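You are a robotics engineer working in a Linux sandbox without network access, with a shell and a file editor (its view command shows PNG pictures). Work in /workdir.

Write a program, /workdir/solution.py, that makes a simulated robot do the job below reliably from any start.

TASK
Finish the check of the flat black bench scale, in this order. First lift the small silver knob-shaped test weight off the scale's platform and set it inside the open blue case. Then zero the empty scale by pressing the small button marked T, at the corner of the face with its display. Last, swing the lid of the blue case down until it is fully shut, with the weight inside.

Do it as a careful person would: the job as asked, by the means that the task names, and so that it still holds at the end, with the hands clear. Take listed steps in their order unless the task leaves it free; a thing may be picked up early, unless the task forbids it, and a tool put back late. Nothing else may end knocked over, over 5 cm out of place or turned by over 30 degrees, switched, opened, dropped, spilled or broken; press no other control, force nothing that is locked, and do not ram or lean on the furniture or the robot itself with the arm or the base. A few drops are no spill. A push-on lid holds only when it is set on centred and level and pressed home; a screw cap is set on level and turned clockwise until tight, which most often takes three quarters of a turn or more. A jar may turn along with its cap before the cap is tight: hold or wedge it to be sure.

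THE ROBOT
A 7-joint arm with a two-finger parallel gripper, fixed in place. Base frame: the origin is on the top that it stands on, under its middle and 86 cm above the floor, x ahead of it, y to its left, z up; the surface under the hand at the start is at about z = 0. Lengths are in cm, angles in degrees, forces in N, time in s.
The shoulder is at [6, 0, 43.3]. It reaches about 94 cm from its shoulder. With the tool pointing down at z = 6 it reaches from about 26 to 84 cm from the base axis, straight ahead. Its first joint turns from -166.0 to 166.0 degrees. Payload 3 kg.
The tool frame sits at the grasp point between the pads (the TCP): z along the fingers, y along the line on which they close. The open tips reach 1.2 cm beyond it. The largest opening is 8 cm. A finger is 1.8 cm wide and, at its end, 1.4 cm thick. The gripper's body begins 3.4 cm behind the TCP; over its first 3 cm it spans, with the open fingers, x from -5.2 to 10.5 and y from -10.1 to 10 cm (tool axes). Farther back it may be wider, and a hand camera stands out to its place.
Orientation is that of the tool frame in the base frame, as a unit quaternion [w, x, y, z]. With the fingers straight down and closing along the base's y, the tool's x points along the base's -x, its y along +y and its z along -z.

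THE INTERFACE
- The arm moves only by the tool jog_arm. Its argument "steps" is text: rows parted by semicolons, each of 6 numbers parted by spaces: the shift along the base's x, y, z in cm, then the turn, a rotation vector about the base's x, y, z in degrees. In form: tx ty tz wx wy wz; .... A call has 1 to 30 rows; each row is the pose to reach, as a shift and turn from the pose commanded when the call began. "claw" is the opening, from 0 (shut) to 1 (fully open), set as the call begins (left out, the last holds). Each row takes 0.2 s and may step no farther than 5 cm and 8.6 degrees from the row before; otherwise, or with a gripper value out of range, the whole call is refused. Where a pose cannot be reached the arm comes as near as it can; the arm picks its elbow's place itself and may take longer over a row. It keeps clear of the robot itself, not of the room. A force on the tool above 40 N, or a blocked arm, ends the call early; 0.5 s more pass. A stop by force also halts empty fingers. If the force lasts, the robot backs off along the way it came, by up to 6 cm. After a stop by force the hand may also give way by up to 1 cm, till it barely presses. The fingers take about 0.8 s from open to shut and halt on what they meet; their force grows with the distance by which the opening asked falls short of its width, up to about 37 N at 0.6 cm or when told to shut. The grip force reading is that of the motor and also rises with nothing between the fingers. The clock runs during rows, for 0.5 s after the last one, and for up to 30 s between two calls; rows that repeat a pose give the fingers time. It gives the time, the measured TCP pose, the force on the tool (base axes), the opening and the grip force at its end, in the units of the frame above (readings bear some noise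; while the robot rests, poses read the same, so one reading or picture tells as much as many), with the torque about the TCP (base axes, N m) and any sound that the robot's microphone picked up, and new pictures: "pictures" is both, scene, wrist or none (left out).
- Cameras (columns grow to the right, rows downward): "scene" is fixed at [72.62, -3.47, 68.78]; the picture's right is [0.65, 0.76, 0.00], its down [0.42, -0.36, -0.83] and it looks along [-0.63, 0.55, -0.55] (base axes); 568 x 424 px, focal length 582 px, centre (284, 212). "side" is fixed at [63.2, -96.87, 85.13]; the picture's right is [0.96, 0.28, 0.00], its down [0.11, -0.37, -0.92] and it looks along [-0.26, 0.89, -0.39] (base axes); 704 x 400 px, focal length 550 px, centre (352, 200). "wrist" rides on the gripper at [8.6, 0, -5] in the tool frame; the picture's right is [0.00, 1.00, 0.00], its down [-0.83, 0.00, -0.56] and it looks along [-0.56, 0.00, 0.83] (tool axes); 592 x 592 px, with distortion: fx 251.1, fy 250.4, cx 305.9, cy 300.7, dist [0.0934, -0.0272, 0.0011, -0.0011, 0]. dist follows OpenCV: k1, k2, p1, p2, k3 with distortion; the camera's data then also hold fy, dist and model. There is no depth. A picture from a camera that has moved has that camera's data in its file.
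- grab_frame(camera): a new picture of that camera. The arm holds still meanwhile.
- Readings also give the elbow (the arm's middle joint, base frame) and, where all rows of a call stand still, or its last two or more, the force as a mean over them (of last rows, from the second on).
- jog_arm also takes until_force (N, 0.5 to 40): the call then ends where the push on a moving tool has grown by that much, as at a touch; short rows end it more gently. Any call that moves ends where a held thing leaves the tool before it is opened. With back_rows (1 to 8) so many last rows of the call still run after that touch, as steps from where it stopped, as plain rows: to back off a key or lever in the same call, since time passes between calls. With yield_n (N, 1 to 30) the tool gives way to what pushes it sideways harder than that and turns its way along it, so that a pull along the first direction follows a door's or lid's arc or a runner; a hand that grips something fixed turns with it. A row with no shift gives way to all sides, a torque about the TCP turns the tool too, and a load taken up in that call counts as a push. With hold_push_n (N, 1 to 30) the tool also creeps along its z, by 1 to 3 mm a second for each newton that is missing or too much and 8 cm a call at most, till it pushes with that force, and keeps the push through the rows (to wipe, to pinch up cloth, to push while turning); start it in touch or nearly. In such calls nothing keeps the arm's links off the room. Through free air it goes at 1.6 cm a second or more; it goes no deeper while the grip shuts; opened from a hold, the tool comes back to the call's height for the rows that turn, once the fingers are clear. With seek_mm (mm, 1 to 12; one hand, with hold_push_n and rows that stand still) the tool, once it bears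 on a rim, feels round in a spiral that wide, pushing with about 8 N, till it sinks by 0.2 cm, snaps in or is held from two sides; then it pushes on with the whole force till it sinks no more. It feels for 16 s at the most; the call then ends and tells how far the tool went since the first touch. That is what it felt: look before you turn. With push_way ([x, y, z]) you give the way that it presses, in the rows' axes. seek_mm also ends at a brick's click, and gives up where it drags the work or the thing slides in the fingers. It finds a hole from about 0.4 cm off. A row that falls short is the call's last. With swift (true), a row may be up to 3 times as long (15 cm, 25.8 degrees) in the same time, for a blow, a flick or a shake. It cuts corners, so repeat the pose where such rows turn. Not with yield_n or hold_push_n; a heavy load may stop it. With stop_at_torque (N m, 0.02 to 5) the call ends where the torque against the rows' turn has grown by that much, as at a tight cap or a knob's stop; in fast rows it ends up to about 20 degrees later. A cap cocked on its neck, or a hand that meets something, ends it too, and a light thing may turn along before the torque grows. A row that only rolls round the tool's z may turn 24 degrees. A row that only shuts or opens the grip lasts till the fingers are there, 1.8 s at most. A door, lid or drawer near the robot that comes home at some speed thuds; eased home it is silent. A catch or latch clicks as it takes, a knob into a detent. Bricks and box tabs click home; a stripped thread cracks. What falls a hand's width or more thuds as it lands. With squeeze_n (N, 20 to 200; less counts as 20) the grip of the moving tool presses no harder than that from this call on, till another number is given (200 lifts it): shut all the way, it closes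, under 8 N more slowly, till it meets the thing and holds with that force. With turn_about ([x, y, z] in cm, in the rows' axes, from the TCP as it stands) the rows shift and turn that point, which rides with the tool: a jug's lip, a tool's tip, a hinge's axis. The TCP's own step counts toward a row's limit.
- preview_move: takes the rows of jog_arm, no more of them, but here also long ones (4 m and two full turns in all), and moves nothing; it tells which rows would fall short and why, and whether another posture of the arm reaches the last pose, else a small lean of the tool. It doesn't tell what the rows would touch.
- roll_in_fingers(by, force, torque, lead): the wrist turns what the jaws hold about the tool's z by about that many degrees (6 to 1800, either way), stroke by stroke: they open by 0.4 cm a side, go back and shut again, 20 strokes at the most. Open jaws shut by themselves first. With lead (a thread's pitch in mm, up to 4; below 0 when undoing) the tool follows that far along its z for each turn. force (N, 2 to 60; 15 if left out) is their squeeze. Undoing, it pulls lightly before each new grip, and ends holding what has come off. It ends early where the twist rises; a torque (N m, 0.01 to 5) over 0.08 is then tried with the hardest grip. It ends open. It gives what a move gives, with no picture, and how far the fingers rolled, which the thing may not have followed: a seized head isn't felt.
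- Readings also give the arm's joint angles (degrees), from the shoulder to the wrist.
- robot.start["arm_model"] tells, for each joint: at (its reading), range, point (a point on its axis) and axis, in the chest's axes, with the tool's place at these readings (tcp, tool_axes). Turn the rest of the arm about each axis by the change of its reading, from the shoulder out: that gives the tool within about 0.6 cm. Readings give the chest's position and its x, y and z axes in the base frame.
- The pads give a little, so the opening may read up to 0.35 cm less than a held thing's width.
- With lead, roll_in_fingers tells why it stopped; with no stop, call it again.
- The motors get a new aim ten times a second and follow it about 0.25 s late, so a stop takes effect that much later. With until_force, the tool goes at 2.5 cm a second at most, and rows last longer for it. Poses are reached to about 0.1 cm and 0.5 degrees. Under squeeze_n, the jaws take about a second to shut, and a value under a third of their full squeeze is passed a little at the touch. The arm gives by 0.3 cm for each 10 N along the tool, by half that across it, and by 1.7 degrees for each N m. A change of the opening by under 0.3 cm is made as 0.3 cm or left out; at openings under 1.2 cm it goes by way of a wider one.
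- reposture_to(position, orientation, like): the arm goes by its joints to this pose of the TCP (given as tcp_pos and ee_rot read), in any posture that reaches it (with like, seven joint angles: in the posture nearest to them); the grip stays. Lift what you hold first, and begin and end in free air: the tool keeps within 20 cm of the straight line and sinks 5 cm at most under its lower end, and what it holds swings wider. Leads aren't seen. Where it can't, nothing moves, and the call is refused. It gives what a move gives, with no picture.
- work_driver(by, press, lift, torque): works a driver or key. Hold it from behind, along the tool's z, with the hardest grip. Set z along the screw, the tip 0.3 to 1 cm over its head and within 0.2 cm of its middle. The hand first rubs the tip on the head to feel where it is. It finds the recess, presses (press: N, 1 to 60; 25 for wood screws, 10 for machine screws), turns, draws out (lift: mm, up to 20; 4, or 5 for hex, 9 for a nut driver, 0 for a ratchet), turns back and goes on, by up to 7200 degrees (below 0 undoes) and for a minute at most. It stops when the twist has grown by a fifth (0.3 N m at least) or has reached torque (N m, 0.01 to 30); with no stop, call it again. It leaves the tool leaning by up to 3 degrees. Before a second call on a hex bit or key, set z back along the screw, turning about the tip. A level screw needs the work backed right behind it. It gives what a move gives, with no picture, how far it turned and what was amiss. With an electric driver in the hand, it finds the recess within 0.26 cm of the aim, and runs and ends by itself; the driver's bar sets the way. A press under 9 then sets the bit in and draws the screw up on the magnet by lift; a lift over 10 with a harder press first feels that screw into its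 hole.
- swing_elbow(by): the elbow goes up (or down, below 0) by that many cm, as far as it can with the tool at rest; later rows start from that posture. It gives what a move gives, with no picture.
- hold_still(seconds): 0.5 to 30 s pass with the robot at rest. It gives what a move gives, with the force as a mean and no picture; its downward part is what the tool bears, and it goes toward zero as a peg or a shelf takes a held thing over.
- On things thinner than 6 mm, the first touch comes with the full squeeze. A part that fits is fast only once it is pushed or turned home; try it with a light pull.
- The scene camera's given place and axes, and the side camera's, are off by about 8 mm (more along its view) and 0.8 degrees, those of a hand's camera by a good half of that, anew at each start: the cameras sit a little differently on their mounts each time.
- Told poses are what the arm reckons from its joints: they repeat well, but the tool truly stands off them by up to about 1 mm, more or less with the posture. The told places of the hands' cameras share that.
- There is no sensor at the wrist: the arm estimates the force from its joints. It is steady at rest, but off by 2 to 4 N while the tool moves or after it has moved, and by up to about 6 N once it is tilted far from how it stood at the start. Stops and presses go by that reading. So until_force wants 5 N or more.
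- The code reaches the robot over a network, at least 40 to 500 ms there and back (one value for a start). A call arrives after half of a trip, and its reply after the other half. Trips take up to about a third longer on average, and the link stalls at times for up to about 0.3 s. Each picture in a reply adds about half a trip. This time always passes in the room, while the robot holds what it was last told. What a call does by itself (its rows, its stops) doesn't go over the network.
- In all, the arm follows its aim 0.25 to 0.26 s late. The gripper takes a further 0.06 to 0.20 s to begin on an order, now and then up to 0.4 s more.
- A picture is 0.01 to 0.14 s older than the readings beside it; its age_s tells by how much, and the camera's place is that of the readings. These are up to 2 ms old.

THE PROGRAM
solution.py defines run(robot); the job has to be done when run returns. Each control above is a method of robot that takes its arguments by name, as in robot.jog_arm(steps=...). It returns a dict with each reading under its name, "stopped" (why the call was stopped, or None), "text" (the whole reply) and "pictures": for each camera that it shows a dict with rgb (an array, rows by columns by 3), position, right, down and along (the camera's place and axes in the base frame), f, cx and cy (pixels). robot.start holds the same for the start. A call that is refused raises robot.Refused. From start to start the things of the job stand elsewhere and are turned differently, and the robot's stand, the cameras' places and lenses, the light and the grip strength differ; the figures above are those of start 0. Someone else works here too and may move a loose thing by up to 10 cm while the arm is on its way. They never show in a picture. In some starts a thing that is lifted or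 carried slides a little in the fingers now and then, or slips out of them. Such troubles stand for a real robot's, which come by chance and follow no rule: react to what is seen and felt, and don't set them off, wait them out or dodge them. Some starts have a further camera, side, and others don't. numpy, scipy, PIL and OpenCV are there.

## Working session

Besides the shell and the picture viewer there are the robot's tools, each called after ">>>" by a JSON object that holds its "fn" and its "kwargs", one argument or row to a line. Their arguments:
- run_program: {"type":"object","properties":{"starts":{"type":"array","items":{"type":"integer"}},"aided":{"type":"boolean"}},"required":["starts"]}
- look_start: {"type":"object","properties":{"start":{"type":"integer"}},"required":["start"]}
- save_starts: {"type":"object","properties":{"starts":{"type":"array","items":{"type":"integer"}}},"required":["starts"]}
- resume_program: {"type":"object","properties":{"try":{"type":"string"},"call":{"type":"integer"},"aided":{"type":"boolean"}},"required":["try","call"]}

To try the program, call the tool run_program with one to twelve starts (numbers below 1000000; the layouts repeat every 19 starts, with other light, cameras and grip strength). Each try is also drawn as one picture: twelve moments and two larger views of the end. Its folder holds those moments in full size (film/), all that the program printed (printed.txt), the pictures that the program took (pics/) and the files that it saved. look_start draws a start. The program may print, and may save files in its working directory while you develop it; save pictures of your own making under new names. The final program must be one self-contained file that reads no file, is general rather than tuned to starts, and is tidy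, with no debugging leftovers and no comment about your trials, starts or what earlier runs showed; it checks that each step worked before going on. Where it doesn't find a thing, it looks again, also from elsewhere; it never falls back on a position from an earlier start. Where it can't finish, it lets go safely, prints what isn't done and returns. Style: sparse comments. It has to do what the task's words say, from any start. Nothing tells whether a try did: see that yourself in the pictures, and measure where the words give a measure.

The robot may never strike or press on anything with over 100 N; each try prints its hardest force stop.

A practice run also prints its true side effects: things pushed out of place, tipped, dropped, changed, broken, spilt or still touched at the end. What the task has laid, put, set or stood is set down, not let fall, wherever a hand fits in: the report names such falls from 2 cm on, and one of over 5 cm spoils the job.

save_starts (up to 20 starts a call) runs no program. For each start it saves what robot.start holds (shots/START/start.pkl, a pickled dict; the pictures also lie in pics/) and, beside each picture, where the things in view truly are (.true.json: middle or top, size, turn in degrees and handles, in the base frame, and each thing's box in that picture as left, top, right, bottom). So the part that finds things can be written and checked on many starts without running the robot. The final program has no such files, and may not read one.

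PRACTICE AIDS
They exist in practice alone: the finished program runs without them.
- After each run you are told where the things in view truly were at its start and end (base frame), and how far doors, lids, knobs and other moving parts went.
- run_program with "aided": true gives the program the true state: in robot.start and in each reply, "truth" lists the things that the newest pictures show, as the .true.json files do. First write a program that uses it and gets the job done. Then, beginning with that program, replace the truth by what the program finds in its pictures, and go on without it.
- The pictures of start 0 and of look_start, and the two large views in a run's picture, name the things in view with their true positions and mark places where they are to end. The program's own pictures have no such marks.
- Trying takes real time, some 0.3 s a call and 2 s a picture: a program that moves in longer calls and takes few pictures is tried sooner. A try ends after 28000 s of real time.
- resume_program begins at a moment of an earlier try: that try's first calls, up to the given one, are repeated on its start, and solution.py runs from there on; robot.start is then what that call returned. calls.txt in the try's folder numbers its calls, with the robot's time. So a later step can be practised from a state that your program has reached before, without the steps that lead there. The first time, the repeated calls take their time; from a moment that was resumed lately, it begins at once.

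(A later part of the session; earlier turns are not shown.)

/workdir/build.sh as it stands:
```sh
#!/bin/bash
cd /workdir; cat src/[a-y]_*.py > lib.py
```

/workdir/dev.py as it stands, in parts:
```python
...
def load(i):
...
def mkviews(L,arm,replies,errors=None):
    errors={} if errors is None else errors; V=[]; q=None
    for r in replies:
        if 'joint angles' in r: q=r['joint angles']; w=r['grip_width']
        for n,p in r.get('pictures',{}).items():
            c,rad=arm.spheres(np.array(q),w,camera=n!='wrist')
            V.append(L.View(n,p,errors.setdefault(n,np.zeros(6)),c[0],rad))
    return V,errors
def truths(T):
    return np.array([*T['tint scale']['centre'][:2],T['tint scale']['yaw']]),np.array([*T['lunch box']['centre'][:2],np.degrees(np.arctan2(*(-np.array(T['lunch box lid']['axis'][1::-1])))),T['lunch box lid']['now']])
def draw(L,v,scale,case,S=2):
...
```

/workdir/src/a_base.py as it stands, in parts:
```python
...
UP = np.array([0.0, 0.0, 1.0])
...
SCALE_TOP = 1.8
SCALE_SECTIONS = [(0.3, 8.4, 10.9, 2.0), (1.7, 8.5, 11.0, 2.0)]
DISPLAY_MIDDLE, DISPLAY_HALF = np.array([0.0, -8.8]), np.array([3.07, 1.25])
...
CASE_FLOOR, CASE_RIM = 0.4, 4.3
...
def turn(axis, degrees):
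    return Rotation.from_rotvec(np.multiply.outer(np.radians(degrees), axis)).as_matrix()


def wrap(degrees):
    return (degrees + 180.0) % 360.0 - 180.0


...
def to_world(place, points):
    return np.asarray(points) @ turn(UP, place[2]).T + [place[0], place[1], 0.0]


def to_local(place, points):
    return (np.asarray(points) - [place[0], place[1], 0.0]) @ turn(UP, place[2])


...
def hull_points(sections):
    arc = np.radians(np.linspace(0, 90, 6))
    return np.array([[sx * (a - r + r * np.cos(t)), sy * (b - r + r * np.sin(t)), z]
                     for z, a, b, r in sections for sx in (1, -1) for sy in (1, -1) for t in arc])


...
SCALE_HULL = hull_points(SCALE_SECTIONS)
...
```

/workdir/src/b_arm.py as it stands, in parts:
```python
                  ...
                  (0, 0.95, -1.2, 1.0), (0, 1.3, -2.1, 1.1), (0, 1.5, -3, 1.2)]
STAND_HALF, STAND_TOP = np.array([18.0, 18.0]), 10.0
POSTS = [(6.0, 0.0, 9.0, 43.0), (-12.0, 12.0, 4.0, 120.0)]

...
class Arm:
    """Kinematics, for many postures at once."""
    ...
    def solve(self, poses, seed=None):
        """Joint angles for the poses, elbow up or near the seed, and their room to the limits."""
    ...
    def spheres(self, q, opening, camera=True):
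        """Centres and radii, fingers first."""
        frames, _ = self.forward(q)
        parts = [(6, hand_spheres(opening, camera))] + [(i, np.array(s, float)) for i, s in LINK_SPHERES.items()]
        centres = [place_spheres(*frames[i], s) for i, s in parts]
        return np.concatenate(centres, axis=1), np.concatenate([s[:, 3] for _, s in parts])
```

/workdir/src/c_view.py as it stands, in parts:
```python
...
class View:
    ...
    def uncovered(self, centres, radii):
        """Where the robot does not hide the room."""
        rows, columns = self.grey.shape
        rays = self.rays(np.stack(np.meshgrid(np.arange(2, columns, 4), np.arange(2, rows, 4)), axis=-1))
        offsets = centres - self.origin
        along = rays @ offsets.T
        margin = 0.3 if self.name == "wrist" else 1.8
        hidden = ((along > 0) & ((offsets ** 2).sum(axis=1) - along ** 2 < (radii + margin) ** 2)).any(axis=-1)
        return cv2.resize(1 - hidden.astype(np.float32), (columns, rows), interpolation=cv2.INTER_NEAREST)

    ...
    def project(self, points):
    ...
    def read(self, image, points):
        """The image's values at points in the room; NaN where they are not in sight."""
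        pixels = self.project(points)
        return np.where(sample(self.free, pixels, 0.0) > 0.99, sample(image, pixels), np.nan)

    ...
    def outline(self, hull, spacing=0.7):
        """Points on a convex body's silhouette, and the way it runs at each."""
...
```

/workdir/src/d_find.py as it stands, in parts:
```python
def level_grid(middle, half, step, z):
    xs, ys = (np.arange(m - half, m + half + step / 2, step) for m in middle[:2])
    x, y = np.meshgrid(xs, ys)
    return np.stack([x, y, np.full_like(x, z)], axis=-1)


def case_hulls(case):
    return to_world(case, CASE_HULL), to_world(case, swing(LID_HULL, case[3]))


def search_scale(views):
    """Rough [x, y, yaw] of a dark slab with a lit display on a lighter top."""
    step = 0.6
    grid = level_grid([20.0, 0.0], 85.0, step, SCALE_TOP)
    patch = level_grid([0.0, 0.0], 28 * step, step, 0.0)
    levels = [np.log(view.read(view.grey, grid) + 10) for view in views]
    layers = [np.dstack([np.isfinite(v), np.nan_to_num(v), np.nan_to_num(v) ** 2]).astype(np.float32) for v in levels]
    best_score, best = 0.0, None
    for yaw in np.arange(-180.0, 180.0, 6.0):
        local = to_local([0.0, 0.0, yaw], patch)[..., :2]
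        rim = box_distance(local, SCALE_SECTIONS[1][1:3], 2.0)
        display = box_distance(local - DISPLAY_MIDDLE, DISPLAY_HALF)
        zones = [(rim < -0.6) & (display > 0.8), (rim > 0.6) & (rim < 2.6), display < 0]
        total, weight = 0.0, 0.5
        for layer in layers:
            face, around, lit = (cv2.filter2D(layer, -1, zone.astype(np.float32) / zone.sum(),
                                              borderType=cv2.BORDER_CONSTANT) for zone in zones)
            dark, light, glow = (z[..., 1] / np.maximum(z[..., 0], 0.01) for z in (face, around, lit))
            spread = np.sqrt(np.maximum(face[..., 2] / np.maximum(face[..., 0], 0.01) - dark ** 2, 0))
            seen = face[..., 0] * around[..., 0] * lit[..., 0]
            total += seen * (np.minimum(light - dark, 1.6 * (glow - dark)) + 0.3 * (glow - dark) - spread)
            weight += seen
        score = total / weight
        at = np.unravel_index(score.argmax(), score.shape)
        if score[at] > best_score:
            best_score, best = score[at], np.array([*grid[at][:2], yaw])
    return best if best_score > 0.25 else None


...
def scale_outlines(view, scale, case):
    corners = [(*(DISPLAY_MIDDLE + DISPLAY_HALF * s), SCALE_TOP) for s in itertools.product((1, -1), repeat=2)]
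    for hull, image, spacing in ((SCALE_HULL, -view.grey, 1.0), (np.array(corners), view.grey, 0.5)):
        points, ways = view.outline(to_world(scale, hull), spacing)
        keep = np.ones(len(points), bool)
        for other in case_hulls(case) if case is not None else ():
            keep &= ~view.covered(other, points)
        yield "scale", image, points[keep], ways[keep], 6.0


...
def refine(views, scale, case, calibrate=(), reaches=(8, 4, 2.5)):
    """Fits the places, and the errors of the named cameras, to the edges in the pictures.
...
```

View /workdir/v/o.png

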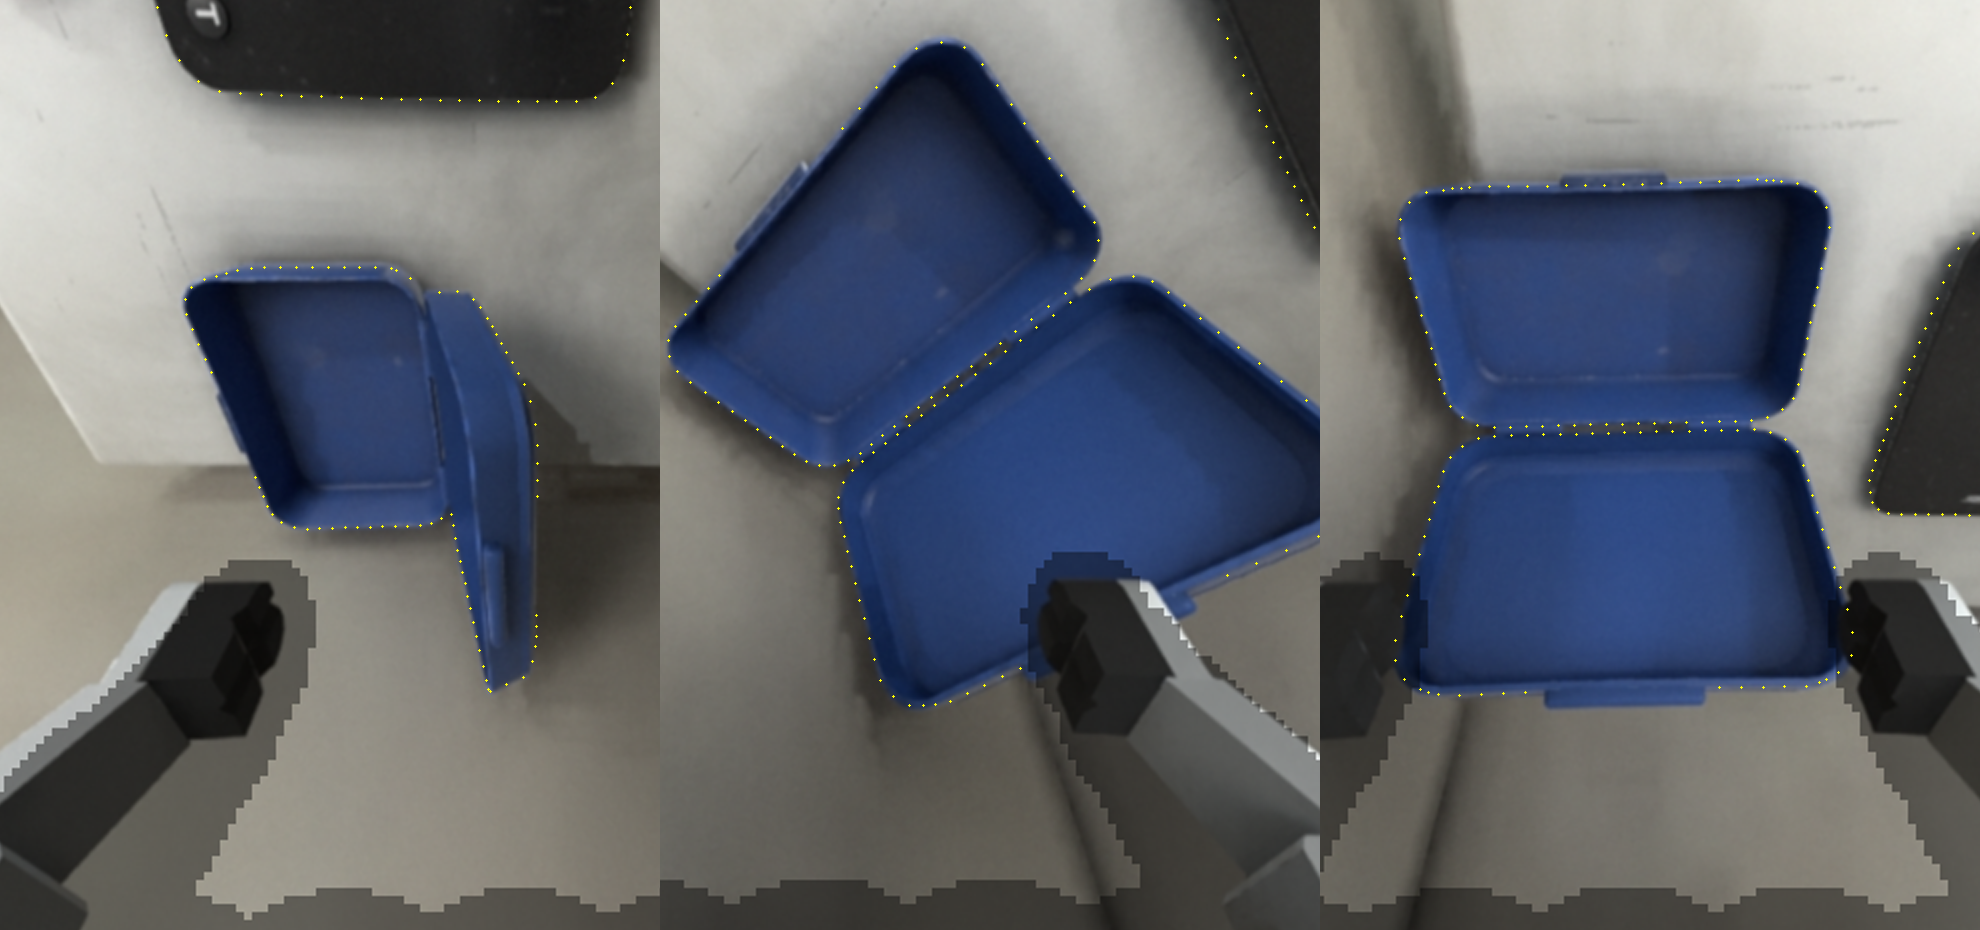

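```bash
cd /workdir; python3 - <<'E'
import re
s=open('src/a_base.py').read()
s=s.replace("SCALE_SECTIONS = [(0.3, 8.4, 10.9, 2.0), (1.7, 8.5, 11.0, 2.0)]","SCALE_HALF = np.array([8.5, 11.0])\nSCALE_SECTIONS = [(0.3, 8.3, 10.7, 2.0), (1.7, 8.5, 10.97, 2.0)]")
s=re.sub(r"CASE_SECTIONS = .*","CASE_SECTIONS = [(0.0, 9.3, 5.8, 1.8), (1.0, 9.9, 6.35, 2.3), (CASE_RIM, 10.45, 6.87, 2.45)]",s)
s=re.sub(r"LID_SECTIONS = .*","LID_SECTIONS = [(0.0, 10.45, 6.8, 2.35), (2.0, 10.28, 6.6, 2.1), (2.65, 9.75, 6.1, 2.0), (3.0, 9.25, 5.6, 1.8)]",s)
open('src/a_base.py','w').write(s)
s=open('src/b_arm.py').read()
s=s.replace("STAND_HALF, STAND_TOP = np.array([18.0, 18.0]), 10.0\nPOSTS = [(6.0, 0.0, 9.0, 43.0), (-12.0, 12.0, 4.0, 120.0)]",
"# The robot's own plate, and its posts as (x, y, radius, top).\nSTAND_MIDDLE, STAND_HALF, STAND_TOP = np.array([-2.5, 0.0]), np.array([17.5, 21.5]), 10.0\nPOSTS = [(6.0, 0.0, 8.5, 50.0), (-15.0, 16.5, 3.5, 150.0)]")
open('src/b_arm.py','w').write(s)
s=open('src/c_view.py').read()
s=s.replace('margin = 0.3 if','margin = 0.55 if')
open('src/c_view.py','w').write(s)
s=open('src/d_find.py').read()
s=s.replace("SCALE_SECTIONS[1][1:3]","SCALE_HALF").replace("keep = np.ones(len(points), bool)","keep = points[:, 2] > 1.0")
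s+='''

def without(view, hulls, margin=4):
    """A picture that is 1 outside the bodies' silhouettes and NaN on them."""
    drawn = np.zeros(view.grey.shape, np.uint8)
    for hull in hulls:
        points, _ = view.outline(hull)
        pixels = view.project(points)
        pixels = pixels[np.isfinite(pixels).all(axis=1)]
        if len(pixels) > 2:
            cv2.fillConvexPoly(drawn, cv2.convexHull(np.int32(pixels)), 1)
    return np.where(ndimage.maximum_filter(drawn, 2 * margin + 1), np.nan, 1.0)


def stand_hull():
    return hull_points([(z, *STAND_HALF, 0.5) for z in (5.0, STAND_TOP)]) + [*STAND_MIDDLE, 0.0]


def find_walls(views, scale, case):
    """The bench's edges that may have a wall behind them, as (outward normal, offset)."""
    step, reach = 0.5, 60.0
    things = [to_world(scale, SCALE_HULL), *case_hulls(case)]
    middle = np.array([*(scale[:2] + case[:2]) / 2, 0.0])
    grid = level_grid(middle, reach, step, -0.3)
    slopes = []
    for view in views:
        level = np.log(view.read(view.grey * without(view, things + [stand_hull()]), grid) + 10)
        gy, gx = np.gradient(level, step)
        seen = np.isfinite(gx + gy)
        slopes.append(np.column_stack([grid[seen][:, :2] - middle[:2], gx[seen], gy[seen]]))
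    x, y, gx, gy = np.vstack(slopes).T
    count = int(2 * reach / step)

    def side(angle):
        c, s = np.cos(np.radians(angle)), np.sin(np.radians(angle))
        out, near = x * c + y * s, np.abs(y * c - x * s) < 32
        inner = max((place[:2] - middle[:2]) @ [c, s] for place in (scale, case)) + 3.0
        near &= out > inner
        fall = -(gx[near] * c + gy[near] * s) - np.abs(gy[near] * c - gx[near] * s)
        bins = np.minimum((out[near] / step + 0.5).astype(int), count)
        score = np.bincount(bins, np.clip(fall, 0, 0.1), count + 1) / (np.bincount(bins, None, count + 1) + 60)
        score = ndimage.gaussian_filter1d(score, 0.8)
        score -= ndimage.median_filter(score, 21)
        first = np.flatnonzero((score >= 0.6 * score.max()) & (score == ndimage.maximum_filter1d(score, 5)))[0]
        return score.max(), first * step

    def best_of(angles):
        return max(angles, key=lambda a: sum(side(a + k)[0] for k in (0, 90, 180, 270)))

    angle = best_of(np.arange(0.0, 90.0, 2.0))
    angle = best_of(angle + np.arange(-1.5, 1.6, 0.5))
    walls = []
    for k in (0, 90, 180, 270):
        normal = turn(UP, angle + k)[:, 0]
        strength, offset = side(angle + k)
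        filled = (np.vstack(things) @ normal).max()
        offset = max(offset + middle @ normal, filled) if strength > 0.008 else filled + 5.0
        looked_over = any(view.origin @ normal > offset + 15 for view in views)
        if not looked_over and normal @ middle > -0.7 * np.linalg.norm(middle):
            walls.append((normal, offset))
        if VERBOSE: print('   side', wrap(angle + k - scale[2]).round(1), strength.round(3), (side(angle+k)[1] + (middle[:2]-scale[:2]) @ normal[:2]).round(1), end='')
    return walls
VERBOSE = False
'''
open('src/d_find.py','w').write(s)
E
./build.sh; cat > t_wall.py <<'E'
from dev import *; import lib as L, time, sys
L.VERBOSE=True
for i in map(int,sys.argv[1:]):
    s,T=load(i); arm=L.Arm(s); V,E=mkviews(L,arm,[s]); ts,tc=truths(T); V=[v for v in V if v.name!='side']
    sc,ca,Q=L.refine(V,ts,tc,calibrate=E); t=time.time(); print(i,end='')
    W=L.find_walls(V,sc,ca); print(' |',len(W),round(time.time()-t,1))
E
python3 t_wall.py $(seq 0 18)
python3 - <<'E'
from dev import *; import lib as L
ims=[]
for i,cam in ((8,'wrist'),(6,'scene'),(17,'scene')):
    s,T=load(i); arm=L.Arm(s); V,E=mkviews(L,arm,[s]); ts,tc=truths(T); L.refine(V,ts,tc,calibrate=E)
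    v=[v for v in V if v.name==cam][0]; im=draw(L,v,None,None,1)
    P=[v.outline(L.stand_hull())[0]]+[v.outline(L.hull_points([(z,r,r,r) for z in (10,40)])+[x,y,0])[0] for x,y,r,_ in L.POSTS]
    for u in v.project(np.vstack(P)):
        if np.isfinite(u).all(): cv2.circle(im,tuple(np.int32(u)),1,(0,255,255),-1)
    ims.append(im[:424,:400])
cv2.imwrite('v/o.png',np.hstack(ims))
s,T=load(1); arm=L.Arm(s); q0=np.array(s['joint angles']); ts,tc=truths(T)
for yaw in (0,60,120,180,240):
    q,room=arm.solve(np.array([20,40,32,yaw,0,0.])); Q=np.linspace(q0,q[0],15); c,r=arm.spheres(Q,8); l=L.to_local(ts,c)
    print(yaw,q[0],room,'u',(l[...,0]+r).max().round(1),'v',(l[...,1]+r).max().round(1),'z',(c[...,2]-r).min().round(1))
E
```

```text
0   side -0.9 0.039 35.2   side 89.1 0.059 25.1   side 179.1 0.002 7.3   side -90.9 0.049 28.4 | 2 0.1
1   side -0.3 0.039 35.5   side 89.7 0.064 24.9   side 179.7 0.012 54.5   side -90.3 0.053 28.6 | 2 0.1
2   side -0.1 0.033 35.2   side 89.9 0.056 25.1   side 179.9 0.004 5.3   side -90.1 0.042 28.4 | 2 0.1
3   side 0.4 0.041 35.1   side 90.4 0.044 25.1   side -179.6 0.001 17.4   side -89.6 0.048 28.9 | 2 0.1
4   side 0.2 0.024 35.1   side 90.2 0.061 25.3   side -179.8 0.002 25.4   side -89.8 0.044 27.7 | 2 0.1
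5   side -0.1 0.048 35.2   side 89.9 0.056 24.8   side 179.9 0.003 12.8   side -90.1 0.044 28.7 | 2 0.1
6   side -0.7 0.047 35.1   side 89.3 0.052 25.1   side 179.3 0.002 17.4   side -90.7 0.051 28.9 | 2 0.1
7   side 0.5 0.033 35.7   side 90.5 0.062 24.6   side -179.5 0.007 15.8   side -89.5 0.053 28.4 | 2 0.1
8   side -0.9 0.03 35.7   side 89.1 0.049 25.0   side 179.1 0.004 14.3   side -90.9 0.048 28.0 | 2 0.1
9   side 0.7 0.041 35.8   side 90.7 0.057 25.2   side -179.3 0.003 15.2   side -89.3 0.051 28.8 | 2 0.1
10   side -0.8 0.036 35.4   side 89.2 0.039 25.1   side 179.2 0.004 13.1   side -90.8 0.035 28.4 | 2 0.1
11   side -0.8 0.046 35.6   side 89.2 0.047 25.3   side 179.2 0.004 16.9   side -90.8 0.039 28.7 | 2 0.1
12   side -0.7 0.037 35.1   side 89.3 0.065 25.1   side 179.3 0.002 6.9   side -90.7 0.05 28.4 | 2 0.1
13   side -0.9 0.054 35.3   side 89.1 0.043 24.9   side 179.1 0.001 4.7   side -90.9 0.034 28.1 | 2 0.1
14   side -0.0 0.041 35.0   side 90.0 0.016 24.7   side 180.0 0.002 16.0   side -90.0 0.044 28.8 | 2 0.1
15   side -0.3 0.016 34.6   side 89.7 0.031 25.1   side 179.7 0.008 10.9   side -90.3 0.044 28.4 | 2 0.1
16   side 1.1 0.048 35.3   side 91.1 0.056 25.0   side -178.9 0.004 7.7   side -88.9 0.044 28.5 | 2 0.1
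17   side -0.2 0.011 35.3   side 89.8 0.04 25.2   side 179.8 0.013 26.7   side -90.2 0.041 28.8 | 2 0.1
18   side 0.4 0.038 35.1   side 90.4 0.049 24.8   side -179.6 0.004 50.4   side -89.6 0.04 29.2 | 2 0.1
0 [ 70.7  -11.33   0.   149.64   0.01  41.68  70.68] [24.36] u 11.3 v 30.8 z 9.7
60 [ 70.7  -11.33   0.   149.64   0.01  41.68  10.69] [24.36] u 8.4 v 30.8 z 9.4
120 [ 70.7  -11.33   0.   149.64   0.01  41.68 -49.31] [24.36] u 13.2 v 30.8 z 10.0
180 [  70.7   -11.33    0.    149.65    0.01   41.68 -109.31] [24.35] u 11.3 v 30.8 z 10.1
240 [  70.69  -11.33    0.    149.65    0.01   41.68 -169.32] [24.35] u 13.3 v 30.8 z 10.4
```

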